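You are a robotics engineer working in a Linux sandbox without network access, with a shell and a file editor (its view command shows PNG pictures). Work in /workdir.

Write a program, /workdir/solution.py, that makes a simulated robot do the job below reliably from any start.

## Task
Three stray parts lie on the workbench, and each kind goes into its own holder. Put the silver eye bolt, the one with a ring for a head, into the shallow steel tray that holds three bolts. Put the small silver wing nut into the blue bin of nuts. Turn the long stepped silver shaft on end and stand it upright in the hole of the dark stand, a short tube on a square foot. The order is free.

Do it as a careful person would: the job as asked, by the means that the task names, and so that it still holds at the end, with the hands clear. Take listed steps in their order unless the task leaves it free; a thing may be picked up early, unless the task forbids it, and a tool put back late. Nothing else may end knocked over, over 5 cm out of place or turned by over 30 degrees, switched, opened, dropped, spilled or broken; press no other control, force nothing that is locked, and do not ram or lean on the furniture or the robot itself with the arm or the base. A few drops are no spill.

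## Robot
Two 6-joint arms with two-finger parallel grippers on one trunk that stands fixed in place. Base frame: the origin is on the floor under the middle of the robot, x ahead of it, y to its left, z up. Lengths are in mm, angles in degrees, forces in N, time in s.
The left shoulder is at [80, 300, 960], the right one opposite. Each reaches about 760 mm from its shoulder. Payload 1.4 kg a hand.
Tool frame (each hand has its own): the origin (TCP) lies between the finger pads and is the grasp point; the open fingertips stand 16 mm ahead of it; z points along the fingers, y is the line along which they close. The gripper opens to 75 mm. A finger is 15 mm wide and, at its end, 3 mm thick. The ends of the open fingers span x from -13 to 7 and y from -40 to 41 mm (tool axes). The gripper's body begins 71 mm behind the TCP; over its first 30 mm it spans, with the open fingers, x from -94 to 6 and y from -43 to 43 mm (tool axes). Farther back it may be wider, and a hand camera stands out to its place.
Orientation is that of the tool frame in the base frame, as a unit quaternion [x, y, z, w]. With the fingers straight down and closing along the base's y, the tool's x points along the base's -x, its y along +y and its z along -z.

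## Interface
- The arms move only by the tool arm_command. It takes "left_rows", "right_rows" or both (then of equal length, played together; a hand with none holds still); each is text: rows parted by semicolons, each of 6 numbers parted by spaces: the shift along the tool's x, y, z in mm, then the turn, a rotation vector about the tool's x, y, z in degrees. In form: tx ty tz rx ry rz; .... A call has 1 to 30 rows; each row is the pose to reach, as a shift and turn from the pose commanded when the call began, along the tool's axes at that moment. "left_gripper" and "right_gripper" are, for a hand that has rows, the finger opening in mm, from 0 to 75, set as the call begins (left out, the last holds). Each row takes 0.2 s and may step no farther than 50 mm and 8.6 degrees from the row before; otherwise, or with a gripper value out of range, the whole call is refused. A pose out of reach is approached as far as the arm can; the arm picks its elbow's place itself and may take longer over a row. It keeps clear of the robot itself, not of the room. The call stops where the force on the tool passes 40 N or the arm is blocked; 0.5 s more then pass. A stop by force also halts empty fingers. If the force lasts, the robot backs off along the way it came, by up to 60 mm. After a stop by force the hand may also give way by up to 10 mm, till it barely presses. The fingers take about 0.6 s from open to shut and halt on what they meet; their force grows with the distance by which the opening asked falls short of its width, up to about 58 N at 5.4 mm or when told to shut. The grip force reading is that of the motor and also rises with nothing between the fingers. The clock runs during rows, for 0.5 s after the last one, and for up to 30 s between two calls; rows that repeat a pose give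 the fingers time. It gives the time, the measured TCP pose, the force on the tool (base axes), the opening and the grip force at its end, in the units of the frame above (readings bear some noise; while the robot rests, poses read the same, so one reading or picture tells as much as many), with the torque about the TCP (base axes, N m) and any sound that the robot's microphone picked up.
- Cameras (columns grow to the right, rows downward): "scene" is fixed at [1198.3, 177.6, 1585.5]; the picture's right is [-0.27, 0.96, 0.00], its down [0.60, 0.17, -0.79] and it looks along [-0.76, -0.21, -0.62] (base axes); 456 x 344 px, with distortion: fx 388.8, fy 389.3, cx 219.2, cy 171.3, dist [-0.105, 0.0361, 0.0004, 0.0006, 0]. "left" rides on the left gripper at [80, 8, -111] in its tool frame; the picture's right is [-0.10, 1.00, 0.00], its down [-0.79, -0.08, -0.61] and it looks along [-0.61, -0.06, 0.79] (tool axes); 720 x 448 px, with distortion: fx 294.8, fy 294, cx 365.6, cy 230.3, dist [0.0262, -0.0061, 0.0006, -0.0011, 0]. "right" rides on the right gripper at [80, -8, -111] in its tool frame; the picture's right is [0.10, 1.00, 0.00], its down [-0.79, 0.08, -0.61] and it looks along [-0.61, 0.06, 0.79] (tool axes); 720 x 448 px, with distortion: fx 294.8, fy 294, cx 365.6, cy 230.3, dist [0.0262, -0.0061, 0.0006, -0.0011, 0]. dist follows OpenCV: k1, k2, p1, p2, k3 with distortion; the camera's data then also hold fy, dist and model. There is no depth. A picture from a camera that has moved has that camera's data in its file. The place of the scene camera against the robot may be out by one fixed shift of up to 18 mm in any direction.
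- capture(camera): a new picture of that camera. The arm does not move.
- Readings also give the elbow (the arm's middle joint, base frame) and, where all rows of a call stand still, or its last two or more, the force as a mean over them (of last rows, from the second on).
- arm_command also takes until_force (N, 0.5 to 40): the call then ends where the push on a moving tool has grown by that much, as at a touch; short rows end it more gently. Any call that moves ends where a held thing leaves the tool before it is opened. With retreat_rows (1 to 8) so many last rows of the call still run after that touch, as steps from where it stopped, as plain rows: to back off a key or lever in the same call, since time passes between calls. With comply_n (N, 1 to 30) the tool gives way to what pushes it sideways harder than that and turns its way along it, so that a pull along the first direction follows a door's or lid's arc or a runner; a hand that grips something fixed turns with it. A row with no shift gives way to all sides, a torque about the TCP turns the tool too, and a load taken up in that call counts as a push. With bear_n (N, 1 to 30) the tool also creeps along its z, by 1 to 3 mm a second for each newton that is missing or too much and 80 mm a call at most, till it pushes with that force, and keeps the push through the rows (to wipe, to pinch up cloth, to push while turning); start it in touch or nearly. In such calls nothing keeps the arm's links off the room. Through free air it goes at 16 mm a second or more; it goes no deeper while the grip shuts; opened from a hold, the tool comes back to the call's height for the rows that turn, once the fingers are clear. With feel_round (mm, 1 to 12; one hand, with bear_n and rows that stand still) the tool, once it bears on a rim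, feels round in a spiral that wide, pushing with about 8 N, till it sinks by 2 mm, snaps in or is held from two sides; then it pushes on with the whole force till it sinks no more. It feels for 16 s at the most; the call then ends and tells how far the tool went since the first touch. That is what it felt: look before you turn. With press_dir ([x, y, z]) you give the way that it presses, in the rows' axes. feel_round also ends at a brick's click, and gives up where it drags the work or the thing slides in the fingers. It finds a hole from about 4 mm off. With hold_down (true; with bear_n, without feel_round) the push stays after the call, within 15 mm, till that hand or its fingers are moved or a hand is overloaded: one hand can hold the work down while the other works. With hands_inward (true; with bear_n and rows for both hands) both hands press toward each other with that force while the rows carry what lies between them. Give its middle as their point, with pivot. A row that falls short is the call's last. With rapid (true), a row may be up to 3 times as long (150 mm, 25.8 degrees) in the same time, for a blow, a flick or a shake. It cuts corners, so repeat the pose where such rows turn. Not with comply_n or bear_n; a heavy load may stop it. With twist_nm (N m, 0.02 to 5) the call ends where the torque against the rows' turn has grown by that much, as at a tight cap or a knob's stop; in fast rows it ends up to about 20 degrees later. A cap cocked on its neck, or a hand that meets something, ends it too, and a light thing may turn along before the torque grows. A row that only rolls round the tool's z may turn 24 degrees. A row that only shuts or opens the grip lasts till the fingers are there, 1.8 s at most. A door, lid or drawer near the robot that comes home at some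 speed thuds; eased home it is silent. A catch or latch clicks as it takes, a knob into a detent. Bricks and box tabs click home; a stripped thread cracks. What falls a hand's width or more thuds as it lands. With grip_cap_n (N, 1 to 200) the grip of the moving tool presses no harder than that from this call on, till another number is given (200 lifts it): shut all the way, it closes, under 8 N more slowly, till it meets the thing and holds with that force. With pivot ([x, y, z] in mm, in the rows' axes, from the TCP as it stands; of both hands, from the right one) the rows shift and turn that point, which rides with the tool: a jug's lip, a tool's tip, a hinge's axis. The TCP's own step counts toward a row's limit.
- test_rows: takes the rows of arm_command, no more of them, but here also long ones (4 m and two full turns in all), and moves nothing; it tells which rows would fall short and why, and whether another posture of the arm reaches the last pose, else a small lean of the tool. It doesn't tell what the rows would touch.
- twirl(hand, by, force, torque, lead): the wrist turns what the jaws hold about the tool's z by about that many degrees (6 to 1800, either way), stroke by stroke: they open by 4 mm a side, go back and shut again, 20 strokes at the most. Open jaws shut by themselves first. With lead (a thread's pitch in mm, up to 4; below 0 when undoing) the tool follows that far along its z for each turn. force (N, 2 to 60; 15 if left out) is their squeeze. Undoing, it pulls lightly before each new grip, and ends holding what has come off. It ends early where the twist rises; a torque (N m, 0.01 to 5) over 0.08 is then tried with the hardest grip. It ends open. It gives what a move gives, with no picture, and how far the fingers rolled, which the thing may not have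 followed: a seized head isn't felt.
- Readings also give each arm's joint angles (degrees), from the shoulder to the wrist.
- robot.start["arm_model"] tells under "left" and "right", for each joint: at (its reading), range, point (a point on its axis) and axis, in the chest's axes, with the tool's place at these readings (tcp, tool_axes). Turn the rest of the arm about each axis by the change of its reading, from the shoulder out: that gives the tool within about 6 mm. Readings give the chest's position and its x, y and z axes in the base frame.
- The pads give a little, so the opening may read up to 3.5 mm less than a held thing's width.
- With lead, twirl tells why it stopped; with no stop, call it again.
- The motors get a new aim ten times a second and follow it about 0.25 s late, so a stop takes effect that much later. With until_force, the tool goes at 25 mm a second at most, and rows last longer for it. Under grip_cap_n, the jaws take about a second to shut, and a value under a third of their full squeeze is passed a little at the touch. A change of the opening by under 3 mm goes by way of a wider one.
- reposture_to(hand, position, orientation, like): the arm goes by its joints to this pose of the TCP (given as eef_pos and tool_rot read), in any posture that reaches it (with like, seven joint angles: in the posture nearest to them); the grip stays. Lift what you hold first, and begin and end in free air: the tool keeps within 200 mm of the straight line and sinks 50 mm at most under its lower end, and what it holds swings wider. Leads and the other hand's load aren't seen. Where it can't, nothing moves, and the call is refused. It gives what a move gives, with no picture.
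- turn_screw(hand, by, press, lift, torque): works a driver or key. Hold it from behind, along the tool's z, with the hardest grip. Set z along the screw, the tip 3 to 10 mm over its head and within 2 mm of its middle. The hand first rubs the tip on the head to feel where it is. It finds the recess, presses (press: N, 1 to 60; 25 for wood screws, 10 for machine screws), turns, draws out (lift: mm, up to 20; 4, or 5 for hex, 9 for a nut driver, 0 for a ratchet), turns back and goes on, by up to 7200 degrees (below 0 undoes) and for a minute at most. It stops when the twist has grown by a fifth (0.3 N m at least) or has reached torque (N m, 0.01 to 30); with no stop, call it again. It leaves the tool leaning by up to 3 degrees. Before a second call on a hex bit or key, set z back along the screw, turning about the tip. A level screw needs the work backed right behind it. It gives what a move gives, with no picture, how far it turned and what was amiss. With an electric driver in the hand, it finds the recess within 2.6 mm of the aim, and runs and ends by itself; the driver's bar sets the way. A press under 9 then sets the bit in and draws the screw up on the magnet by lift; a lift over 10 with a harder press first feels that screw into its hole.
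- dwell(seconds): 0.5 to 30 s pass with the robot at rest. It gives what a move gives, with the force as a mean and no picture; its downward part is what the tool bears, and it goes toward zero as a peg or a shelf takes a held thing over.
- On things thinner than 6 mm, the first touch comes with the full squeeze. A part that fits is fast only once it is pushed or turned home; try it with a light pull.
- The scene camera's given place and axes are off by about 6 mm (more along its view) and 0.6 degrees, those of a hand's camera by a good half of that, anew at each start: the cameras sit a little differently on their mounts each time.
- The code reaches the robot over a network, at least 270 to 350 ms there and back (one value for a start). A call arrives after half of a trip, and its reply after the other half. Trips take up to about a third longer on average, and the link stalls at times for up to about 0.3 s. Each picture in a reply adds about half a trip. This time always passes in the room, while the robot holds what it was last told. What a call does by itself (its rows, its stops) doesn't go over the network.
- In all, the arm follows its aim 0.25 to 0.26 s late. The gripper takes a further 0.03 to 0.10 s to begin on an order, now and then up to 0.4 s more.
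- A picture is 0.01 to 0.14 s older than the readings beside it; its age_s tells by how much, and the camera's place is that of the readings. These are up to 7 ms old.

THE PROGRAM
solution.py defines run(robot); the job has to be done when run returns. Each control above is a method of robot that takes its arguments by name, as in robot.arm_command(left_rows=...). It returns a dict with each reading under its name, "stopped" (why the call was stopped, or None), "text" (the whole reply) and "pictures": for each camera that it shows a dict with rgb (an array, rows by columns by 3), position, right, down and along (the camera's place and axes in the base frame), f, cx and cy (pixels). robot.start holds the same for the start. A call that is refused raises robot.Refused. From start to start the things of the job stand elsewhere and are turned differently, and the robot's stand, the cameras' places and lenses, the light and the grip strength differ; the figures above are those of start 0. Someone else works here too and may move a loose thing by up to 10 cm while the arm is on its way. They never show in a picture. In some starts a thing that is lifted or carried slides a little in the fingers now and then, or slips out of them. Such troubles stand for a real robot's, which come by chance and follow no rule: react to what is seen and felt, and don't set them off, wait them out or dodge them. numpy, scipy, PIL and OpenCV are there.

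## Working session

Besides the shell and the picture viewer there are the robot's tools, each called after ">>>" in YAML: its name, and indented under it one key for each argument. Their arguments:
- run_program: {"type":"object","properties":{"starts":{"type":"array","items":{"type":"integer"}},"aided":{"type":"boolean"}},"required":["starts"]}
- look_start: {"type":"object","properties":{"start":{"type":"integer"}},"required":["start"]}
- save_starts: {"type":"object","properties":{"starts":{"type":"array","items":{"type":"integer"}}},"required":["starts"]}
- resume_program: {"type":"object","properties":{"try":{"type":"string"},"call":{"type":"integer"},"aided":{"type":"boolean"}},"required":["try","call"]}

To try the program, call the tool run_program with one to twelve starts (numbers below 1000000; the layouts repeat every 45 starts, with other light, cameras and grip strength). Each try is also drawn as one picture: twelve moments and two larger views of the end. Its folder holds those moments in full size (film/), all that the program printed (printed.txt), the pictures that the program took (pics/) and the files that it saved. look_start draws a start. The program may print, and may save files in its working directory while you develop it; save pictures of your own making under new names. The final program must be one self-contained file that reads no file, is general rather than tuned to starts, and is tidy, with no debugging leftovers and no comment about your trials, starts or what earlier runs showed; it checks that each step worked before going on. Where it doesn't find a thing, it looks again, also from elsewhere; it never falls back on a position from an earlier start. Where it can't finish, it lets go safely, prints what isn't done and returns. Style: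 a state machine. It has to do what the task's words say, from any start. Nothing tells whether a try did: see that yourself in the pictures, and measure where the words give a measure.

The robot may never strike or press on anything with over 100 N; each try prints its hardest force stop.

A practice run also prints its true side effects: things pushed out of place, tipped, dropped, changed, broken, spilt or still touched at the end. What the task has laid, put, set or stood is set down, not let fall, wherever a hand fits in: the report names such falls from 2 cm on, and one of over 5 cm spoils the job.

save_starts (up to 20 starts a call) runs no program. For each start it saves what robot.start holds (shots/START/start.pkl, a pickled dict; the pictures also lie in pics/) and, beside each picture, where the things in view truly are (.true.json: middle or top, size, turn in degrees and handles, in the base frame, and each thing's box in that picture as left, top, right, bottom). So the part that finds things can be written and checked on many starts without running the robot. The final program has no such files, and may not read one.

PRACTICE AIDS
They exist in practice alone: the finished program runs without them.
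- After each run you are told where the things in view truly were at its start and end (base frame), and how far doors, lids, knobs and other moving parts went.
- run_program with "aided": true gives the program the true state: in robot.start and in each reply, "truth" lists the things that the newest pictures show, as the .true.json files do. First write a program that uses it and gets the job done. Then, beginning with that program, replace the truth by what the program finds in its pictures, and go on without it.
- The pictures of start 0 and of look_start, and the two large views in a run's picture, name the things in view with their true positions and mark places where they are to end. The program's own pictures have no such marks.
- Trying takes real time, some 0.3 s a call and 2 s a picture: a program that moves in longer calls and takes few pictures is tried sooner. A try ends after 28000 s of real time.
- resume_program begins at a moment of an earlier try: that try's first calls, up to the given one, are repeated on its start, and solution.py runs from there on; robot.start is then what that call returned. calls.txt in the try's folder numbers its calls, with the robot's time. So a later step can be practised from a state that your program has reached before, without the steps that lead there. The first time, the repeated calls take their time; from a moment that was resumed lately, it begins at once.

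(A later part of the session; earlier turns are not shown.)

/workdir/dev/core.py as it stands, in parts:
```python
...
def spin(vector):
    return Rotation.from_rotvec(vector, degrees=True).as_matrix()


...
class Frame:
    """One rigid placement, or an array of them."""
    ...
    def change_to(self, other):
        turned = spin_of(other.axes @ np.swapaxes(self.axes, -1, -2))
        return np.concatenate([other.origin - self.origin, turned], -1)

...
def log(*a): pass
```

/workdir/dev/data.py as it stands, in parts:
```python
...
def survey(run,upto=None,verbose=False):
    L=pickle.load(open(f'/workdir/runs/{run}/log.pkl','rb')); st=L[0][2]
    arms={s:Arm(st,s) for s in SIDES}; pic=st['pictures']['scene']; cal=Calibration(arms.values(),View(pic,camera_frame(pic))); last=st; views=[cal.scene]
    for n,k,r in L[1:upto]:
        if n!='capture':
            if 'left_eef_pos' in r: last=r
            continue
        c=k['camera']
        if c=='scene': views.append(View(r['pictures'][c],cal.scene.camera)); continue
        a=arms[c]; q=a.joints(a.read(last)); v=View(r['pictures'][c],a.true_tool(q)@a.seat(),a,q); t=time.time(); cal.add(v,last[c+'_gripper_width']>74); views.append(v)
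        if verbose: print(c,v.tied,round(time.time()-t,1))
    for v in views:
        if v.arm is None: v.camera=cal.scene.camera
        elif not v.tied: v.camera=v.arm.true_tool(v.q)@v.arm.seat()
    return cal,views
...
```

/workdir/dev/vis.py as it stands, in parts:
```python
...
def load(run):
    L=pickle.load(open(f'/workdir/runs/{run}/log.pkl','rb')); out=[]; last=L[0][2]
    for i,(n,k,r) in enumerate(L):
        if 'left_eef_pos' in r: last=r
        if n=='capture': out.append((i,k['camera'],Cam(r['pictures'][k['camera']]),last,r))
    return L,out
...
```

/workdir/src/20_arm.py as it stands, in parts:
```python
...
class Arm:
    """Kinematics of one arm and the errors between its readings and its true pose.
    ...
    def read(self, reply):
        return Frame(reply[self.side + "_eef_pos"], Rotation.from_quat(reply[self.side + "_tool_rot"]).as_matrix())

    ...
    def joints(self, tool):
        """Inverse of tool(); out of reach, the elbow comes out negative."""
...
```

```bash
cd /workdir && cat > dev/lg <<'E'
#!/bin/bash
# lg RUN [from-regex] : compact log
sed -E 's/ \{\}//; s/ cpu 0\.[0-9]//; s/arm_c //; s/ F \[[^]]*\]//; s/\[ +/[/g; s/ +/ /g; s/(left|right)_gripper/g/' /workdir/runs/$1/calls.log | cut -c1-${W:-170}
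E
chmod +x dev/lg; dev/lg 009_start0 | grep -v '^#.* [lr] n [0-9]* t .*[0-9]$' | head -150
```

```text
> STATE survey None
#3 l n 7 {'g': 75.0} t 6.0 pos [439.8, 298.9, 1076.6] w 75.0 0.0
#4 capture left
#5 l n 8 {'g': 75.0} t 10.2 cpu 1.2 pos [429.8, 133.6, 1072.2] w 75.0 0.0
#6 capture left
#7 l n 14 {'g': 75.0} t 16.1 cpu 1.8 pos [531.9, 139.5, 1074.2] w 75.0 0.0
#8 capture left
#9 l n 23 {'g': 75.0} t 24.0 cpu 2.0 pos [552.2, 260.6, 1070.1] w 75.0 0.0
#10 capture left
#11 l n 17 {'g': 75.0} t 30.4 cpu 1.7 pos [374.0, 330.8, 1074.9] w 75.0 0.1
#12 r n 7 {'g': 75.0} t 32.8 pos [438.8, -301.7, 1078.1] w 75.0 0.1
#13 capture right
#14 r n 9 {'g': 75.0} t 38.6 cpu 2.7 pos [435.2, -127.5, 1091.2] w 75.0 0.0
#15 capture right
#16 r n 14 {'g': 75.0} t 45.5 cpu 3.0 pos [535.6, -134.6, 1091.3] w 75.0 0.1
#17 capture right
#18 r n 24 {'g': 75.0} t 53.5 cpu 1.9 pos [560.8, -253.4, 1081.9] w 75.0 0.1
#19 capture right
#20 r n 17 {'g': 75.0} t 60.2 cpu 2.0 pos [385.6, -325.9, 1084.7] w 75.0 0.1
#21 capture scene
> search bin <623.3 -153.1 860 y-101 m0.49 v8>
> search stand <729.3 92.8 860 y12 m0.47 v8>
> search tray <625.1 243.3 860 y-1 m0.43 v7>
> search shaft <535.6 221.5 876 y-91 m0.35 v7>
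> search eye bolt <590.2 119.0 864 y-73 m0.43 v7>
> search wing nut <579.2 -19.2 867 y70 m0.37 v4>
> STATE choose None
> STATE plan eye bolt
> job left [8.1 16.4 29.6 0. 38.4 -6.6 59.8 37.3 -16.5 -3.3] 1.62
> STATE approach eye bolt
#22 l n 14 {'g': 75.0} t 92.4 cpu 28.6 pos [576.2, 131.9, 935.3] w 75.0 0.2
#23 capture left
> confirm eye bolt <590.7 118.6 864 y-73 m0.41 v5> <590.7 119.1 864 y-73 m0.39 v1> 0.65
> STATE grasp eye bolt
#24 l n 2 {'g': 40.0} t 96.5 cpu 2.4 pos [578.0, 131.3, 936.1] w 39.9 0.0
> near [0.6 -0. -1.6 0.1 0.3 0. ]
> touch 2 -0.04 [-0.7 0.9 -1.8 0.2 0.5 0.1]
#29 l n 5 {'g': 0.0} t 105.0 pos [588.7, 117.3, 874.2] w 6.5 58.2
> width 6.50
> STATE lift eye bolt
> STATE carry eye bolt
> place [38.2 -6.7 60.3 34.3 -17.5 -5.4] 0.96
#32 capture left
> confirm tray <626.9 243.1 860 y-1 m0.43 v5> <627.8 242.3 860 y-1 m0.35 v1> 1.29
> in hand 0.28 [-1.4 0. 0.9 0. 3.7 0. ]
> STATE lay eye bolt
> place [38.1 -6.7 61.1 31.2 -19.3 -7.7] 0.97
> near [0.3 0.6 1.4 -0. -0.5 0. ]
> touch 2 1.05 [-0.8 -0.1 -2.9 0.1 0.4 0.1]
#39 l n 5 {'g': 16.0} t 130.2 pos [662.4, 255.1, 879.8] w 16.6 0.1
> STATE check_box eye bolt
> peek left [670.4 189.8 962.9] 0.00
#41 l n 28 {'g': 75.0} t 140.4 cpu 1.1 pos [667.4, 202.6, 948.4] w 74.9 0.0
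#42 capture left
> check [665.7 235. 871.4] <666.3 237.5 866 y61 m0.34 v1> <692.6 226.8 866 y74 m0.26 v1> <641.5 209.8 866 y-173 m0.22 v1>
> STATE choose eye bolt
> STATE plan wing nut
> job left [0. 223.5 39.6 0. 19.1 -45.3 -10.5 51.3 -21.7 24.6] 14.28
> shift left [0. 223.4 39.7 0. -81.2 22.1 77.3] 6.03 0.12
> STATE approach wing nut
#43 l n 12 {'g': 75.0} t 154.1 cpu 10.0 pos [570.9, 18.7, 934.9] w 74.9 0.1
#44 capture left
> confirm wing nut <579.7 -19.8 867 y70 m0.37 v4> <580.2 -19.4 867 y68 m0.30 v1> 1.17
> STATE grasp wing nut
#45 l n 2 {'g': 44.0} t 157.9 cpu 2.2 pos [571.7, 17.6, 935.1] w 44.2 0.0
> near [-0.2 0.6 -0.4 0.3 0.2 0.2]
> touch 2 0.26 [-0.3 -1.5 -2.1 0.2 0.3 0.2]
#50 l n 5 {'g': 0.0} t 166.2 pos [577.7, -4.7, 873.5] w 11.4 58.0
> width 11.40
> STATE lift wing nut
> STATE set_aside wing nut
> near [0.1 0.1 1.7 0.1 -0. -0.1]
> touch 2 -0.27 [-1.1 1.3 -1.6 0.5 0.5 -0.2]
> STATE let_lie wing nut
#57 l n 5 {'g': 44.0} t 180.3 pos [497.0, 18.7, 871.6] w 44.5 0.1
#59 capture left
> lies <505.3 -1.6 867 y160 m0.23 v1>
> STATE plan wing nut
> job right [0. -8.7 -5.8 0. -11.1 69.4 2.4 44.3 2.3 -0.3] 0.10
> STATE approach wing nut
#60 l n 15 {'g': 75.0} t 195.7 cpu 8.4 pos [375.0, 331.9, 1073.9] w 74.9 0.1
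#61 r n 28 {'g': 75.0} t 202.4 pos [500.6, 5.1, 947.6] w 75.0 0.1
#62 capture right
> confirm wing nut <503.6 -2.4 867 y161 m0.23 v1> <505.3 -1.6 867 y151 m0.25 v1> 4.48
> STATE grasp wing nut
#63 r n 2 {'g': 44.0} t 206.2 cpu 2.1 pos [500.3, 6.1, 946.6] w 44.0 0.2
> near [-0.5 -0.9 1.3 -0.2 0.1 0. ]
> touch 2 -0.83 [-0.3 -1.7 -1.3 -0.4 0.2 0.2]
#68 r n 5 {'g': 0.0} t 214.8 pos [503.3, 10.1, 880.4] w 11.1 58.2
> width 11.10
> STATE lift wing nut
> STATE carry wing nut
> place [-9. 76.6 1.5 44.3 0. -1.7] 0.06
#72 capture right
> confirm bin <622.3 -155.2 860 y-101 m0.52 v5> <621.6 -155.6 860 y-101 m0.58 v1> 1.11
> in hand 0.22 [-8.6 -0. 4.9 0. -23.3 -0. ]
> STATE lay wing nut
> place [-5.5 70.4 -0.5 44.3 -0. -0.9] 0.06
> near [0.7 0.7 0.8 0.2 -0.4 -0.1]
> touch 2 12.22 [0.6 -0.3 -14.3 0. 0.5 -0.2]
> touch 7 8.19 [-1.1 -0.4 -15.3 0.1 0.6 -0. ]
> touch 12 4.54 [-2.3 -0.5 -16.7 -0. 0.8 -0. ]
#84 r n 5 {'g': 22.0} t 247.9 pos [689.9, -154.7, 895.8] w 22.3 0.1
> STATE check_box wing nut
> peek right [648.2 -147.6 1002. ] 0.47
#86 r n 20 {'g': 75.0} t 260.1 cpu 1.2 pos [649.8, -142.3, 1004.0] w 74.8 0.1
#87 capture right
> check [694.9 -163.8 878.9] <699.8 -164.0 871 y-0 m0.34 v1> <727.3 -164.3 871 y-102 m0.19 v1> <675.1 -113.4 870 y170 m0.24 v1>
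> STATE choose wing nut
> STATE plan shaft
> job left None inf
> shift left [70. 179.5 1.8 -1.1 -23.5 1.3 1.6] 3.38 0.00
> STATE approach shaft
#88 r n 22 {'g': 75.0} t 275.6 cpu 9.8 pos [387.6, -323.1, 1083.5] w 74.8 0.1
#89 l n 16 {'g': 75.0} t 279.9 pos [531.5, 161.4, 942.5] w 74.9 0.0
#90 capture left
> confirm shaft <534.8 220.3 876 y-91 m0.35 v5> <534.4 221.2 876 y-91 m0.25 v1> 1.51
> STATE grasp shaft
#91 l n 2 {'g': 44.0} t 284.0 cpu 2.5 pos [531.0, 160.7, 942.3] w 44.1 0.1
> reach [-0.9 1.1 -0.6 0.2 0.2 0.2]
#95 l n 5 {'g': 0.0} t 290.7 pos [530.6, 161.0, 882.7] w 25.0 58.1
> width 25.00
> STATE drag shaft
> drag [-12.8 1.4 -0.5 -0. 2.9 0.5]
> drag [-4.6 0.3 -0.4 -0.1 3.1 0.5]
> drag [-2.5 -0.4 -0.5 -0.1 3.2 0.5]
> STATE let_lie shaft
#101 l n 5 {'g': 44.0} t 299.6 pos [513.0, 165.3, 882.2] w 43.6 0.1
#103 capture left
> lies <521.5 225.0 876 y-90 m0.27 v1>
> STATE plan shaft
> job left [-21. 181. 2.4 -17. 217.8] 17.19
> shift left [78.8 -0.2 9.9 0.1 -9.4 0.3 0.6] 1.59 0.00
> STATE approach shaft
#104 l n 29 {'g': 75.0} t 323.7 cpu 14.3 pos [517.5, 166.6, 945.5] w 74.8 0.1
#105 capture left
> STATE grasp shaft
#106 l n 2 {'g': 44.0} t 328.0 cpu 2.3 pos [517.5, 166.2, 945.1] w 43.8 0.0
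> reach [-0.1 0.3 0.1 -0. -0. 0.1]
#111 l n 5 {'g': 0.0} t 336.1 pos [517.9, 159.0, 881.4] w 25.6 58.0
> width 25.60
> STATE drag shaft
> drag [-7.5 0.5 1.5 -0.2 1.7 0.9]
> drag [-6.3 0.2 1.8 -0.2 2.5 0.9]
> drag [-5.3 0.3 2.3 -0.2 3.2 1.1]
> drag [-3.9 0.1 1.9 -0. 3.7 1. ]
> drag [-1.5 -0.3 2.5 -0.3 3.6 0.4]
> STATE let_lie shaft
#119 l n 5 {'g': 44.0} t 346.9 pos [510.8, 160.5, 880.4] w 44.4 0.1
#121 capture left
```

View /workdir/runs/009_start0/film.png

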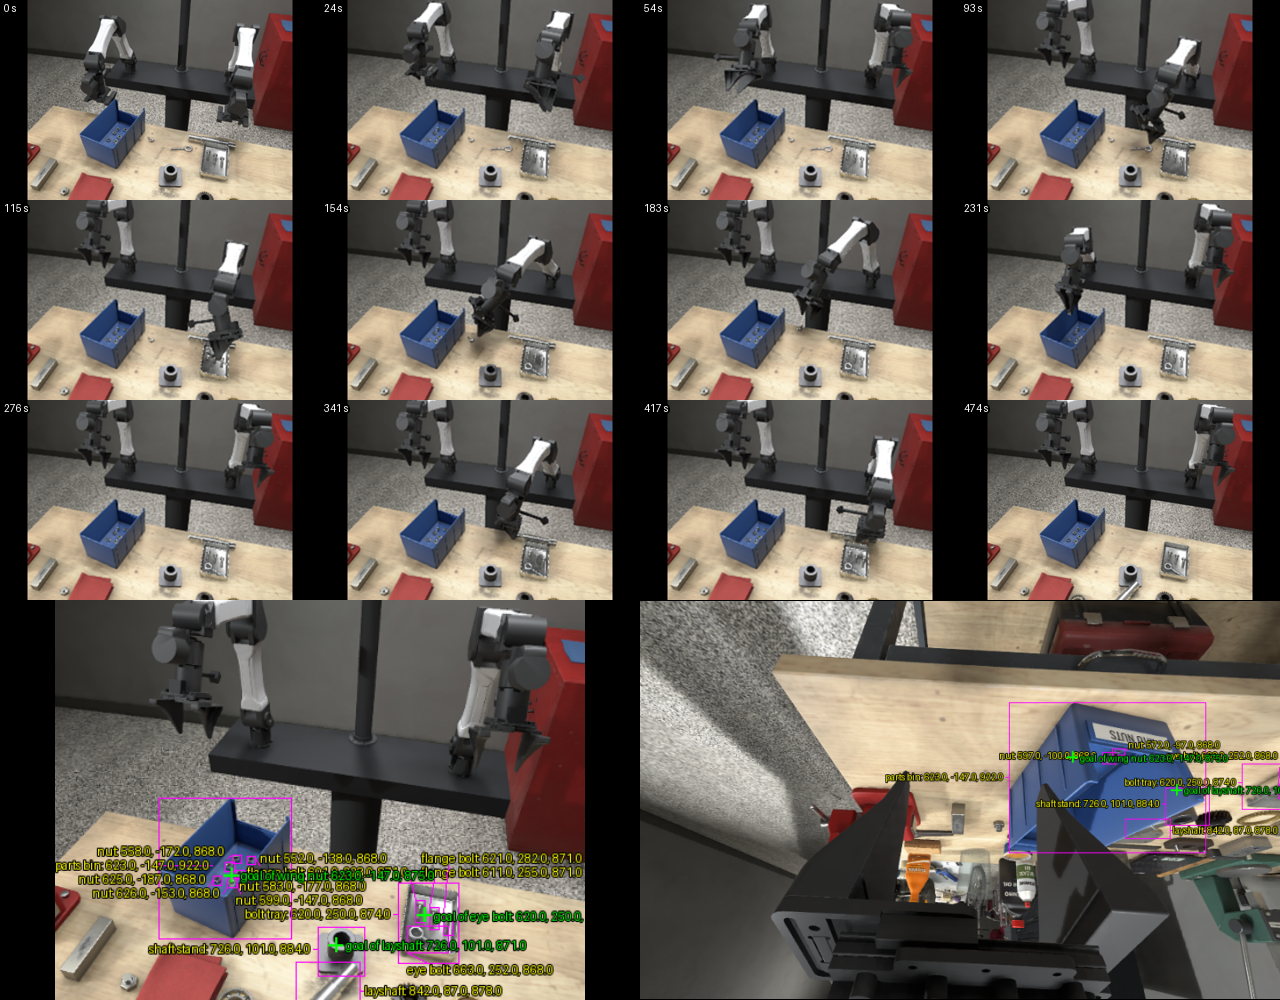

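```bash
cd /workdir && dev/lg 009_start0 | sed -n '/^#121/,$p' | head -36; echo; W=130 dev/lg 009_start1 | grep -E '^>|stopped|Traceback' | sed -n '/STATE plan eye/,$p' | grep -v -E 'STATE (choose|lift|lay|carry|grasp)' | head -70; python - <<'E'
import pickle
for r in('009_start0','009_start1'):
    L=pickle.load(open(f'/workdir/runs/{r}/log.pkl','rb'))
    for i,(n,k,x) in enumerate(L):
        if x.get('stopped'): print(r,i,x['stopped'][:70],x['left_eef_pos'],x['left_wrist_force'],x['left_gripper_width'],k['left_rows'].split(';')[-1])
E
```

```text
#121 capture left
> lies <513.7 226.0 876 y-85 m0.26 v1>
> STATE plan shaft
> job left [-22.4 180.4 -5.9 -6.4 197.3] 0.34
> STATE approach shaft
#122 l n 30 {'g': 75.0} t 361.8 cpu 4.8 pos [503.8, 253.2, 935.6] w 75.0 0.1
#123 capture left
> confirm shaft <514.1 225.7 876 y-86 m0.27 v1> <504.9 224.3 876 y-89 m0.34 v1> 12.07
#124 capture scene cpu 2.8
> peek left [468.2 299.8 975.8] 3.09
#125 l n 30 {'g': 75.0} t 373.4 cpu 1.0 pos [461.8, 305.7, 970.1] w 75.0 0.1
#126 capture left
> peek right [499.1 129.6 1006.2] 3.64
#127 r n 24 {'g': 75.0} t 382.4 cpu 3.0 pos [491.2, 137.9, 1026.7] w 74.8 0.0
#128 capture right
> search shaft <504.8 224.1 876 y-90 m0.33 v4>
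> STATE plan shaft
> job left [-16.5 180. 0.2 -0. 178.9] 0.00
> STATE approach shaft
#129 r n 24 {'g': 75.0} t 394.9 cpu 6.4 pos [386.0, -324.1, 1077.8] w 74.8 0.0
#130 l n 30 {'g': 75.0} t 402.1 pos [499.2, 249.6, 941.9] w 75.0 0.0
#131 capture left
> confirm shaft <504.9 224.1 876 y-90 m0.34 v4> <504.6 223.8 876 y-89 m0.31 v1> 0.76
> STATE grasp shaft
#132 l n 2 {'g': 48.0} t 406.8 cpu 3.0 pos [499.4, 249.1, 941.7] w 48.0 0.1
#133 l n 5 t 408.6 pos [499.9, 248.9, 916.2] w 48.0 0.0
#134 l n 3 t 410.0 pos [496.8, 250.3, 893.4] w 48.0 0.0
#135 l n 2 t 411.3 pos [499.4, 250.1, 895.0] w 48.0 0.0
#136 l n 3 t 412.8 pos [500.8, 250.6, 883.2] w 48.0 0.0
#137 l n 2 t 414.0 pos [501.1, 250.7, 882.2] w 48.0 0.1
#138 l n 2 t 415.2 pos [498.7, 250.3, 878.4] w 48.0 0.1
> reach [0.7 -0.2 2.6 0.2 -0.1 0. ]
#139 l n 5 {'g': 0.0} t 417.2 pos [499.1, 250.3, 877.6] w 32.0 57.4
> width 32.00
> STATE lift shaft
#140 l n 3 t 418.6 pos [497.4, 249.0, 879.2] w 32.0 58.6

> STATE plan eye bolt
> job left [15.3 29.6 37.2 0. -36.9 6.8 64.6 31.4 -32.5 4.1] 3.45
> STATE approach eye bolt
> confirm eye bolt <589.2 21.8 864 y-93 m0.42 v5> <589.4 21.9 864 y-92 m0.35 v1> 0.33
> near [0.6 0.5 -0.9 0.1 0.2 0. ]
> touch 2 -0.51 [-0.2 -0.2 -1.6 0.2 0.3 0.2]
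> width 6.30
> place [-37.3 6.6 62.6 34.4 -26.2 0.2] 0.98
> confirm tray <619.0 205.6 860 y-180 m0.46 v5> <619.8 205.3 860 y-180 m0.39 v1> 0.97
> in hand 0.32 [0.5 -0. 1.1 0. 3. 0. ]
> place [-37.2 6.7 63.1 34.4 -22.7 -0.3] 0.85
> near [0.6 -0.1 1.4 -0.2 -0.6 0.1]
> touch 2 2.88 [-1.2 0.1 -5. -0. 0.3 -0. ]
> touch 7 2.44 [-3.9 0.6 -9.7 0.1 1.1 0. ]
> touch 12 2.35 [-4.4 0.7 -14.7 0.3 1.7 0. ]
> STATE check_box eye bolt
> peek left [679.9 251. 963. ] 0.00
> check [661.3 198.1 871.9] <664.8 199.7 866 y63 m0.30 v1> <651.4 228.2 866 y178 m0.21 v1> <649.0 200.6 866 y112 m0.19 v1>
> STATE plan wing nut
> job right [0. -40.5 -21.3 0. 42.9 83. -3.6 44. -21.4 -0.9] 3.45
> STATE approach wing nut
> confirm wing nut <592.6 -109.3 867 y-178 m0.32 v5> <593.8 -109.0 867 y164 m0.33 v1> 6.13
> peek right [456.1 -106.9 933.6] 1.99
> peek right [531.1 0.4 949.4] 4.71
> search wing nut <593.7 -109.3 867 y166 m0.27 v4>
> STATE plan wing nut
> job right [0. -25.7 -23. 0. 41.5 82.4 -7.5 46.2 -24.8 -0.4] 1.40
> STATE approach wing nut
> confirm wing nut <593.6 -109.4 867 y165 m0.26 v4> <594.1 -109.2 867 y163 m0.34 v1> 1.05
> near [-0.4 0.2 -0.6 -0.2 0.3 0.3]
> touch 2 0.21 [-0.3 -1.1 -2.2 0. 0.5 0.1]
> width 11.50
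> place [30.9 75.7 -3.5 39.4 -14.5 -0.5] 0.26
> confirm bin <606.4 -227.9 860 y-92 m0.54 v5> <603.6 -230.4 860 y-92 m0.68 v1> 4.27
> in hand 0.31 [2.1 -0. 2.4 -0. 5. 0. ]
> place [21.4 62.3 2.9 34.3 -10. -2.1] 0.16
> near [-0.3 -0.1 -1.9 -0.1 -0.1 -0.2]
> touch 2 6.19 [0.5 -0.7 -8.1 -0.2 0.2 -0.1]
> touch 7 2.90 [-0.7 -1. -9.8 -0.2 0.6 -0.2]
> touch 12 1.01 [-2. -1. -12.9 -0.3 0.8 -0.1]
> STATE check_box wing nut
> peek right [643.4 -228.2 1001.8] 0.41
> check [668. -251.8 876.8] <676.6 -253.3 871 y21 m0.30 v1>
> STATE plan shaft
> job left None inf
> shift left [60.2 -0.7 11.6 -0.3 -24.5 -0.9 2.7] 3.49 0.00
> STATE approach shaft
> reach [-0.4 -0.4 -0. 0.2 0.2 -0.1]
> width 25.00
> STATE drag shaft
> drag [-16.7 -1.5 -0.8 -0.1 3.7 1.6]
> drag [-4.9 -0.4 -0.8 -0.2 3.4 0.5]
> drag [-2.6 -0.5 -1.2 -0.2 4. 0.5]
> STATE let_lie shaft
> lies <515.6 181.3 876 y-89 m0.28 v1>
> STATE plan shaft
> job left [-19.2 181.1 2.9 -20.8 179.6] 27.32
> shift left [73.4 0.5 12.1 -0.2 -10.6 -0.1 2.1] 1.75 0.00
> STATE approach shaft
> reach [-0.8 0.9 -1.6 0.2 0.1 0.2]
> width 25.40
> STATE drag shaft
> drag [-6.8 0.6 -2.7 0.2 1.5 0.9]
> drag [-5.6 1.1 -2.2 0.1 2.6 0.6]
> drag [-5. 0.7 -2.4 0.3 3.1 0.7]
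> drag [-3.9 0.8 -2.4 0.3 3.7 0.7]
> drag [-3.6 0.6 -2.4 0.2 3.8 0.7]
> drag [-2. 0.1 -2.2 0.4 4.1 0.8]
> STATE let_lie shaft
> lies <516.5 182.1 876 y-89 m0.26 v1>
009_start0 143 stopped in row 4 (left hand): the arm was blocked; the commanded pose  [725.3, 103.8, 1009.7] [-2.1, 0.9, -0.5] 31.4  28.318 1.434 -3.769 0.121 1.320 0.328
009_start1 142 stopped in row 29 (left hand): the arm was blocked; the commanded pose [733.8, 51.4, 990.7] [1.4, -0.4, -5.3] 31.8  176.768 -226.570 -123.766 72.255 -65.031 58.508
009_start1 143 stopped in row 2 (left hand): the arm was blocked; the commanded pose  [733.9, 51.6, 986.9] [2.2, -2.4, -0.7] 31.7  0.000 0.000 0.000 -0.000 -0.000 -0.000
```

```bash
cd /workdir && cat > dev/cm.py <<'E'
from data import *
run,a,b=sys.argv[1],int(sys.argv[2]),int(sys.argv[3]); side=sys.argv[4] if len(sys.argv)>4 else 'left'
L=pickle.load(open(f'/workdir/runs/{run}/log.pkl','rb')); A=Arm(L[0][2],side); cmd=A.read(L[0][2])
for i,(n,k,x) in enumerate(L):
    if side+'_rows' not in k: continue
    R=np.array([r.split() for r in k[side+'_rows'].split(';')],float); cmd=cmd@Frame(R[-1,:3],spin(R[-1,3:])); m=A.read(x)
    if a<=i<=b: print(i,len(R),'t',x['time'],'meas',m.origin,'cmd-meas',m.change_to(cmd),'dq',A.joints(cmd)-A.joints(m),'F',x[side+'_wrist_force'],x[side+'_gripper_width'],(x['stopped'] or '')[:50])
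    if x['stopped']: cmd=m
E
dev/py dev/cm.py 009_start0 139 147; dev/py dev/cm.py 009_start1 138 146; python - <<'E'
import pickle
L=pickle.load(open(f'/workdir/runs/009_start1/log.pkl','rb')); print(L[143][2]['text'][:300])
E
```

```text
139 5 t 417.2 meas [499.1 250.3 877.6] cmd-meas [-0.7 -0.4 -1.9  0.2  0.3  0.1] dq [-0.1  0.2  0.   0.1 -0.2 -0.3] F [-1.8, -0.1, 0.6] 32.0 
140 3 t 418.6 meas [497.4 249.  879.2] cmd-meas [ 9.1 -8.1 24.8 -2.7 -3.5  0.1] dq [-0.  -2.2 -1.5  0.1  2.6 -0. ] F [8.8, 1.0, -6.4] 32.0 
141 9 t 421.3 meas [497.4 249.9 927.1] cmd-meas [ 9.8 -9.2 37.3 -3.1 -5.8 -0.1] dq [-0.  -3.6 -1.9 -0.5  3.  -0.1] F [0.3, -1.4, -10.8] 32.0 
142 28 t 428.6 meas [ 729.2  102.8 1057.7] cmd-meas [ -4.6   2.1 108.4  -6.  -16.3  -0.1] dq [  0.1  -3.3  -2.6 -11.5   0.2  -0.1] F [-7.8, 2.8, -8.0] 32.0 
143 4 t 430.7 meas [ 725.3  103.8 1009.7] cmd-meas [  3.5  -0.3 128.2  -7.5 -20.4  -0.2] dq [  0.2  -3.4  -2.9 -15.4   0.4  -0.1] F [-2.1, 0.9, -0.5] 31.4 stopped in row 4 (left hand): the arm was blocked;
144 2 t 431.9 meas [ 725.4  103.8 1009.7] cmd-meas [-0.1  0.   0.   0.1  0.1  0.1] dq [-0.   0.  -0.1  0.2 -0.1  0. ] F [0.4, 0.0, 0.0] 31.5 
145 5 t 434.1 meas [ 725.2  104.  1009.3] cmd-meas [ 0.1 -0.2  0.4 -0.1 -0.1  0.1] dq [-0.   0.  -0.1 -0.1 -0.1 -0.1] F [0.0, -0.1, 1.0] 75.2 
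146 19 t 439.0 meas [ 382.5  333.2 1093.1] cmd-meas [ -7.8   0.5 -16.1  -0.2   0.   -0.1] dq [ 0.4 -3.3  7.5 -4.2  0.3  0.3] F [-0.1, -0.1, -0.9] 75.2 
138 2 t 405.9 meas [511.5 199.8 887.5] cmd-meas [-0.5  2.7 -6.9  0.4  0.7  0.4] dq [ 0.2  0.8  0.2 -0.2 -0.3 -0.2] F [0.1, -1.3, 1.2] 47.6 
139 5 t 407.9 meas [511.2 200.  886.3] cmd-meas [-0.2  2.5 -5.7  0.2  0.5  0.3] dq [ 0.3  0.6  0.3 -0.4 -0.1  0. ] F [-0.1, -0.2, 1.9] 33.1 
140 3 t 409.3 meas [513.3 200.3 888.5] cmd-meas [20.7 -8.9 29.9 -2.8 -6.3 -0. ] dq [-0.1 -2.1 -1.6 -2.9  1.8 -0.5] F [-3.0, -0.8, -7.0] 33.1 
141 9 t 411.9 meas [510.6 200.3 932.5] cmd-meas [15.9 -9.9 45.9 -3.2 -7.7  0.2] dq [-0.3 -3.9 -2.  -2.1  1.9 -1. ] F [0.2, 0.4, -10.6] 33.0 
142 29 t 419.9 meas [733.8  51.4 990.7] cmd-meas [-10.5  -2.4 185.6 -14.6 -26.8  -0.9] dq [ -0.5  -6.8  -4.1 -19.6   0.4   0. ] F [1.4, -0.4, -5.3] 31.8 stopped in row 29 (left hand): the arm was blocked
143 2 t 421.6 meas [733.9  51.6 986.9] cmd-meas [-0.1 -0.2  3.8 -0.3 -0.5  0.2] dq [-0.1 -0.2 -0.1 -0.3 -0.3 -0.1] F [2.2, -2.4, -0.7] 31.7 stopped in row 2 (left hand): the arm was blocked;
144 2 t 422.8 meas [733.9  51.6 986.9] cmd-meas [0. 0. 0. 0. 0. 0.] dq [0. 0. 0. 0. 0. 0.] F [2.9, -1.4, 0.2] 31.7 
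145 5 t 424.8 meas [733.1  49.4 985.1] cmd-meas [ 0.8  2.2  1.8 -0.  -0.2  0.4] dq [ 0.1  0.1 -0.4  0.1 -0.3  0. ] F [-0.8, -1.3, 0.2] 74.3 
146 20 t 429.9 meas [ 386.   326.5 1078.8] cmd-meas [-1.5 -0.8  4.4  0.   0.9  0.3] dq [-0.2  0.9 -2.2  2.2 -0.3 -0.4] F [3.2, 0.2, 3.3] 74.3 
time: 421.6
left_eef_pos: [733.9, 51.6, 986.9]
left_tool_rot: [-0.04, 0.743, 0.083, 0.663]
left_wrist_force: [2.2, -2.4, -0.7]
left_mean force: [2.44, -0.85, -5.21]
left_torque: [0.06, -0.14, 0.01]
left_gripper_width: 31.7
left_grasp_force: 49.6
left_joint angles: [28.5, 66.4, 0.0, 39.1, -7.7, 128.4
```

```bash
cd /workdir && ls && wc -l src/*.py && cat src/00_head.py src/10_geometry.py src/20_arm.py
```

```text
build.py
dev
pics
runs
shots
solution.py
src
start0
view1.py
view2.py
   21 src/00_head.py
   87 src/10_geometry.py
  123 src/20_arm.py
  148 src/25_shapes.py
  250 src/30_views.py
  221 src/40_things.py
  259 src/50_plan.py
  116 src/60_motion.py
   75 src/65_world.py
  402 src/70_job.py
 1702 total
"""Puts an eye bolt into its tray, a wing nut into its bin and a shaft into its stand.

Every picture is registered on the grain of the bench top. That gives the true place of its
camera and, picture by picture, calibrates the arms. Things are found by fitting their shapes to
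the pictures, moves are planned against those shapes, and a state machine (class Job) leads each
part from the search to the final check. Lengths are in mm and angles in degrees.
"""
import copy
import itertools
from dataclasses import dataclass, replace
from functools import cached_property, lru_cache

import cv2
import numpy as np
from scipy.optimize import least_squares
from scipy.spatial.transform import Rotation

BENCH = 860.0
AREA = (440, 900, -480, 480)
UP = np.array([0.0, 0.0, 1.0])
SIDES = ("left", "right")
# ---------------------------------------------------------------- geometry

def turn(axis, degrees):
    """Rotation matrices about coordinate axis 0, 1 or 2."""
    angle = np.radians(np.asarray(degrees, float))
    matrix = np.zeros(angle.shape + (3, 3))
    i, j = (axis + 1) % 3, (axis + 2) % 3
    matrix[..., axis, axis] = 1
    matrix[..., i, i] = matrix[..., j, j] = np.cos(angle)
    matrix[..., j, i] = np.sin(angle)
    matrix[..., i, j] = -np.sin(angle)
    return matrix


def spin(vector):
    return Rotation.from_rotvec(vector, degrees=True).as_matrix()


def spin_of(matrix):
    return Rotation.from_matrix(matrix).as_rotvec(degrees=True)


def length(vectors):
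    return np.linalg.norm(vectors, axis=-1)


def table(*columns):
    """All combinations of the given values, one array for each column."""
    return [grid.ravel().astype(float) for grid in np.meshgrid(*columns, indexing="ij")]


def blur(image, sigma):
    return cv2.GaussianBlur(image, (0, 0), sigma)


class Frame:
    """One rigid placement, or an array of them."""

    def __init__(self, origin=(0, 0, 0), axes=np.eye(3)):
        origin, axes = np.asarray(origin, float), np.asarray(axes, float)
        shape = np.broadcast_shapes(origin.shape[:-1], axes.shape[:-2])
        self.origin = np.broadcast_to(origin, shape + (3,))
        self.axes = np.broadcast_to(axes, shape + (3, 3))

    def __matmul__(self, other):
        return Frame(self.origin + (self.axes @ other.origin[..., None])[..., 0], self.axes @ other.axes)

    def __getitem__(self, index):
        return Frame(self.origin[index], self.axes[index])

    def inverse(self):
        axes = np.swapaxes(self.axes, -1, -2)
        return Frame(-(axes @ self.origin[..., None])[..., 0], axes)

    def place(self, points):
        return self.origin[..., None, :] + points @ np.swapaxes(self.axes, -1, -2)

    def shifted(self, shift):
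        return Frame(self.origin + shift, self.axes)

    def nudged(self, change):
        """Shifted by change[:3] and turned about its own origin by change[3:], in base axes."""
        return Frame(self.origin + change[..., :3], spin(change[..., 3:]) @ self.axes)

    def change_to(self, other):
        turned = spin_of(other.axes @ np.swapaxes(self.axes, -1, -2))
        return np.concatenate([other.origin - self.origin, turned], -1)

    @property
    def yaw(self):
        return np.degrees(np.arctan2(self.axes[..., 1, 0], self.axes[..., 0, 0]))


def on_bench(x, y, yaw, height=0.0):
    return Frame(np.stack(np.broadcast_arrays(x, y, BENCH + height), -1), turn(2, yaw))


def evolve(cost, tries, spread, rounds, keep=12, brood=25):
    """Minimises cost by varying the best of the tries less and less; gives the best and its cost."""
    random = np.random.default_rng(len(tries))
    costs = cost(tries)
    for shrink in 0.65 ** np.arange(rounds):
        best = np.argsort(costs)[:keep]
        young = np.repeat(tries[best], brood, 0)
        young = young + random.standard_normal(young.shape) * spread * shrink * random.uniform(0.2, 1.2, (len(young), 1))
        tries, costs = np.vstack([tries[best], young]), np.r_[costs[best], cost(young)]
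    return tries[costs.argmin()], costs.min()
# ---------------------------------------------------------------- arm model

OPEN = 75.0
FINGER_DEPTHS = (1.5, 7, 14, 23, 34, 46, 60, 72)


def hand_balls():
    """The hand as balls in the tool's frame: x, y, z, radius, and the share of the opening in y."""
    balls = []
    for depth in FINGER_DEPTHS:
        radius = 1.5 + depth / 8
        back = np.interp(depth, (0, 66, 76), (-8, -62, -94)) + radius
        for x in np.linspace(5.5 - radius, back, 2 + int((-radius - back) / max(9, 2 * radius))):
            balls += [(x, side * radius, 16 - depth, radius, side / 2) for side in (1, -1)]
    balls += [(1, side * (depth / 4 - 2), 16 - depth, 5, side / 2) for depth in range(36, 77, 8) for side in (1, -1)]
    balls += [(x, y, -86, 16, 0) for x in (-83, -57, -31, -5) for y in (-31, 0, 31)]
    balls += [(-44, 0, z, 31, 0) for z in (-118, -145, -175)]
    balls += [(x, 0, -121, 7, 0) for x in range(0, 75, 12)]
    return np.array(balls)


class Arm:
    """Kinematics of one arm and the errors between its readings and its true pose.

    Joint vectors hold azimuth, shoulder, elbow, wrist pitch, wrist side and roll. The errors are
    six joint offsets, three sags under gravity, a shift of the base and the camera's seat.
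    """

    USUAL = np.r_[np.zeros(6), 0.7, 0.3, 0.25, np.zeros(9)]
    SPREAD = np.r_[0.4, 0.5, 0.5, 2, 2, 2, 0.25, 0.2, 0.15, 2, 2, 2, 3.5, 3.5, 3.5, 0.3, 0.3, 0.3]
    HAND = hand_balls()

    def __init__(self, start, side):
        model = start["arm_model"][side]
        chest = np.array(start["chest position"])
        point = np.array(model["point"]) + chest
        tool = Frame(model["tcp"] + chest, spin(spin_of(np.array(model["tool_axes"]).T)))
        roll_axis = np.array(model["axis"][6])
        wrist = point[6] + roll_axis * ((point[5] - point[6]) @ roll_axis)
        self.side = side
        self.base = np.array([point[0, 0], point[0, 1], point[1, 2]])
        self.offset = length(point[1] - self.base)
        self.links = length([point[3] - point[1], point[4] - point[3], wrist - point[4]])
        self.hand = tool.axes.T @ (tool.origin - wrist)
        used = [0, 1, 3, 4, 5, 6]
        self.limits = np.array(model["range"])[used]
        self.limits[1:5] += (self.joints(tool) - np.array(model["at"])[used])[1:5, None]
        self.limits[2, 0] = 0
        self.camera = self.read(start).inverse() @ camera_frame(start["pictures"][side])
        self.errors = self.USUAL.copy()
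        self.fingertips = None

    def read(self, reply):
        return Frame(reply[self.side + "_eef_pos"], Rotation.from_quat(reply[self.side + "_tool_rot"]).as_matrix())

    def chain(self, q):
        """Elbow, pitch joint and wrist as points, and the axes of the wrist's first link."""
        lean = np.cumsum(q[..., 1:4], -1)
        out = self.offset + np.cumsum(np.sin(np.radians(lean)) * self.links, -1)
        up = np.cumsum(np.cos(np.radians(lean)) * self.links, -1)
        azimuth = np.radians(q[..., :1])
        points = self.base + np.stack([out * np.cos(azimuth), out * np.sin(azimuth), up], -1)
        return points, turn(2, q[..., 0]) @ turn(1, lean[..., 2])

    def tool(self, q):
        points, axes = self.chain(q)
        return Frame(points[..., 2, :], axes @ turn(0, q[..., 4]) @ turn(2, q[..., 5])) @ Frame(self.hand)

    def joints(self, tool):
        """Inverse of tool(); out of reach, the elbow comes out negative."""
        wrist = tool.origin - tool.axes @ self.hand - self.base
        azimuth = np.arctan2(wrist[..., 1], wrist[..., 0])
        local = turn(2, -np.degrees(azimuth)) @ tool.axes
        lean = np.arctan2(local[..., 0, 2], local[..., 2, 2]) % (2 * np.pi)
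        side = -np.arcsin(np.clip(local[..., 1, 2], -1, 1))
        roll = np.arctan2(local[..., 1, 0], local[..., 1, 1])
        upper, fore, last = self.links
        out = length(wrist[..., :2]) - self.offset - last * np.sin(lean)
        up = wrist[..., 2] - last * np.cos(lean)
        cosine = (out ** 2 + up ** 2 - upper ** 2 - fore ** 2) / (2 * upper * fore)
        elbow = np.arccos(np.clip(cosine, -1, 1)) - np.sqrt(2 * np.maximum(cosine - 1, 0))
        shoulder = np.arctan2(out, up) - np.arctan2(fore * np.sin(elbow), upper + fore * np.cos(elbow))
        return np.degrees(np.stack([azimuth, shoulder, elbow, lean - shoulder - elbow, side, roll], -1))

    @staticmethod
    def bend(q, errors):
        lever = np.sin(np.radians(np.cumsum(q[..., 1:4], -1)))
        moment = lever @ np.array([[0.6, 0, 0], [0.5, 1, 0], [0.15, 0.3, 1]])
        bend = np.zeros(np.shape(q)) + errors[:6]
        bend[..., 1:4] += moment * errors[6:9]
        return bend

    def true_tool(self, q, errors=None):
        errors = self.errors if errors is None else errors
        return self.tool(q + self.bend(q, errors)).shifted(errors[9:12])

    def true_joints(self, tool):
        """The joint readings at which the tool truly has that pose."""
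        q = self.joints(tool.shifted(-self.errors[9:12]))
        return q - self.bend(q, self.errors)

    def seat(self, errors=None):
        return self.camera.nudged((self.errors if errors is None else errors)[12:])

    def slack(self, q):
        """Degrees to the nearest joint limit; the elbow counts a third, as it gives little reach."""
        room = np.minimum(q - self.limits[:, 0], self.limits[:, 1] - q)
        room[..., 2] /= 3
        return room.min(-1)

    def balls(self, tool, opening, held=None):
        """The hand, its camera, the arm and what it holds at these true poses, as middles and radii of balls."""
        q = self.joints(tool)
        joints, axes = self.chain(q)
        hand = self.HAND[:, :3] + np.outer(self.HAND[:, 4], (0, opening, 0))
        camera = self.camera.origin + (7, 0, -9)
        motors = Frame(joints[..., 2, :], axes).place(np.array([(-68.0, 0, -4), (-45, 0, -50), (0, 0, -74)]))
        share = np.linspace(0, 1, 7)[:, None]
        shoulder = np.broadcast_to(self.base, joints[..., :1, :].shape)
        links = [joints[..., :1, :] * (1 - share) + end * share for end in (joints[..., 1:2, :], shoulder)]
        load, load_radii = (np.zeros((0, 3)), []) if held is None else held.balls
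        middles = np.concatenate([tool.place(np.vstack([hand, camera, load])), motors, *links], -2)
        return middles, np.r_[self.HAND[:, 3], 17, load_radii, 38, 30, 40, np.full(14, 38)]
```

```bash
cd /workdir && cat src/60_motion.py src/65_world.py
```

```text
# ---------------------------------------------------------------- moving

class Stopped(Exception):
    """The robot ended a move early."""


class Hand:
    """Drives one soft arm along joint paths, leading it by what a load pulls it down."""

    STIFFNESS = np.radians([80, 80, 80, 10, 10, 10]) * 1000
    FRICTION = np.array([0.25, 0.7, -0.5, -0.45, -0.35, 0.33])

    def __init__(self, robot, side):
        self.robot, self.side = robot, side
        self.arm = Arm(robot.start, side)
        self.reply = robot.start
        self.command = self.arm.read(self.reply)
        self.goal = self.q
        self.trim = np.zeros(6)
        self.held, self.weight = None, 0.0

    @property
    def q(self):
        return self.arm.joints(self.arm.read(self.reply))

    @property
    def tool(self):
        return self.arm.true_tool(self.q)

    @property
    def width(self):
        return self.reply[self.side + "_gripper_width"]

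    @property
    def balls(self):
        return self.arm.balls(self.tool, self.width)

    def sag(self, q):
        """Degrees by which each joint gives way to the load."""
        if not self.weight:
            return 0.0
        load = Frame(self.held.centre)
        moved = self.arm.tool(q[..., None, :] + 0.01 * np.eye(6)) @ load
        drop = (self.arm.tool(q) @ load).origin[..., 2:] - moved.origin[..., 2]
        return self.weight * drop / np.radians(0.01) / self.STIFFNESS

    def play(self, aims, opening=None):
        """Sends joint vectors as rows."""
        aims = np.clip(aims, self.arm.limits[:, 0] + 0.3, self.arm.limits[:, 1] - 0.3)
        options = {} if opening is None else {self.side + "_gripper": float(opening)}
        for first in range(0, len(aims), 30):
            poses = self.arm.tool(aims[first:first + 30])
            rows = self.command.inverse() @ poses
            text = "; ".join(" ".join(f"{value:.3f}" for value in row) for row in np.c_[rows.origin, spin_of(rows.axes)])
            self.reply = self.robot.arm_command(**{self.side + "_rows": text}, **options)
            self.command, options = poses[-1], {}
            if self.reply["stopped"]:
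                self.command, self.goal = self.arm.read(self.reply), self.q
                self.trim = np.zeros(6)
                raise Stopped(self.reply["stopped"])

    def spaced(self, corners, step):
        """Joint vectors along straight joint moves through the corners, one for each row."""
        rows = []
        for first, second in zip(corners, corners[1:]):
            tools = self.arm.tool(np.linspace(first, second, 9))
            change = tools[:-1].change_to(tools[1:])
            count = 8 * max(length(change[:, :3]).max() / step, length(change[:, 3:]).max() / min(7, step / 3))
            rows.extend(np.linspace(first, second, int(count) + 2)[1:])
        return np.array(rows)

    def aim(self, q):
        return q + self.trim - self.sag(q)

    def follow(self, path, step=35, opening=None):
        """Moves through joint vectors, about step mm a row."""
        aims = self.spaced([self.arm.joints(self.command), *self.aim(self.spaced([self.goal, *path], step))], step + 5)
        self.goal = path[-1]
        self.play(np.vstack([aims, aims[-1]]), opening)

    def move(self, tools, step=15):
        """Moves through one or more true tool poses."""
        self.follow(self.arm.true_joints(tools).reshape(-1, 6), step)

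    def miss(self):
        """Shift and turn from the tool's pose to its goal."""
        return self.arm.tool(self.q).change_to(self.arm.tool(self.goal))

    def correct(self, gain=0.8, share=(1, 1, 1, 0.5, 0.5, 0.5)):
        """Aims further beyond the goal by what the tool misses it."""
        self.trim += gain * (self.arm.joints(self.arm.tool(self.q).nudged(self.miss() * share)) - self.q)

    def settle(self, tolerance=1.2, tries=4):
        for _ in range(tries):
            if length(self.miss() * (1, 1, 0.4, 0.7, 0.7, 0.7)) < tolerance:
                break
            self.correct()
            self.play(np.tile(self.aim(self.goal), (2, 1)))

    def tremble(self):
        """A dying tremor about the aim, which frees the joints from their friction."""
        self.play(self.aim(self.goal) + np.outer((2.2, -1.9, 1.5, -1.1, 0.6, 0, 0), self.FRICTION))

    def fingers(self, opening):
        self.play(np.tile(self.arm.joints(self.command), (5, 1)), opening)

    def bear(self, weight):
        """Takes up a load's weight or gives it off, without leaving the place."""
        self.weight = weight
        self.follow([self.goal], 20)

    def relax(self):
        """Makes the present pose the goal, so that the arm presses on nothing."""
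        self.trim = np.zeros(6)
        self.goal = self.q
        self.follow([self.goal])
# ---------------------------------------------------------------- what is where

SHAPES = {"bin": [BIN], "stand": [STAND], "tray": [TRAY], "shaft": [SHAFT], "eye bolt": [BOLT], "wing nut": [NUT, TOPPLED_NUT]}


def apart(first, second):
    """How far two fits of a thing differ, in mm at its outer end."""
    return length(first.centre - second.centre) + 0.5 * first.shape.reach * np.radians(abs(first.pose.yaw - second.pose.yaw + 90) % 180 - 90).__abs__()


class World:
    """Takes the pictures and keeps track of the things in them."""

    def __init__(self, robot, hands):
        self.robot, self.hands = robot, hands
        picture = robot.start["pictures"]["scene"]
        scene = View(picture, camera_frame(picture), robot_balls=[hand.balls for hand in hands])
        self.calibration = Calibration([hand.arm for hand in hands], scene)
        self.things, self.inside = {}, {"tray": [], "bin": []}
        self.views, self.bench = [], None

    def look(self, hand=None):
        """A new picture from a hand or else from the scene camera; it also refines all that is known."""
        name = hand.side if hand else "scene"
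        picture = self.robot.capture(camera=name)["pictures"][name]
        balls = [each.balls for each in self.hands]
        if hand:
            view = View(picture, hand.tool @ hand.arm.seat(), hand.arm, hand.q, balls)
            if not hand.weight:
                self.calibration.add(view, hand.width > OPEN - 1)
        else:
            view = View(picture, self.calibration.scene.camera, robot_balls=balls)
        self.views.append(view)
        for old in self.views:
            if not old.tied:
                old.camera = old.arm.true_tool(old.q) @ old.arm.seat() if old.arm else self.calibration.scene.camera
        return view

    def others(self, name):
        return [thing for key, thing in self.things.items() if key != name]

    def obstacles(self, name=None):
        inside = [thing.at(self.things[box].pose) for box, things in self.inside.items() if box in self.things for thing in things]
        return self.others(name) + inside

    def search(self, name, views):
        """Looks for a thing all over the bench in these views; True if it is found."""
        thing = find(SHAPES[name], views, self.others(name))
        log("search", name, thing)
        if thing is None or thing.match < thing.shape.least_match:
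            return False
        self.things[name] = thing
        return True

    def refit(self, name, *more):
        thing = self.things[name]
        views = sorted({*thing.views, *more}, key=lambda view: length(view.camera.origin - thing.centre))
        self.things[name] = fit(thing, views[:5], self.others(name), (1, 2))

    def confirm(self, name, view):
        """Whether a view shows a thing at its known place; None if it does not show that place."""
        if contour(self.things[name], view, self.others(name))[2] < 0.5:
            return None
        self.refit(name)
        known = self.things[name]
        seen = fit(known, [view], self.others(name))
        log("confirm", name, known, seen, apart(known, seen))
        if seen.match < 0.8 * known.shape.least_match or apart(known, seen) > (6 if view.arm else 14):
            return False
        self.refit(name, view)
        return True

    def list_contents(self, name):
        box = self.things[name]
        self.inside[name] = [thing.at(box.pose.inverse()) for thing in contents(box, box.views)]
```

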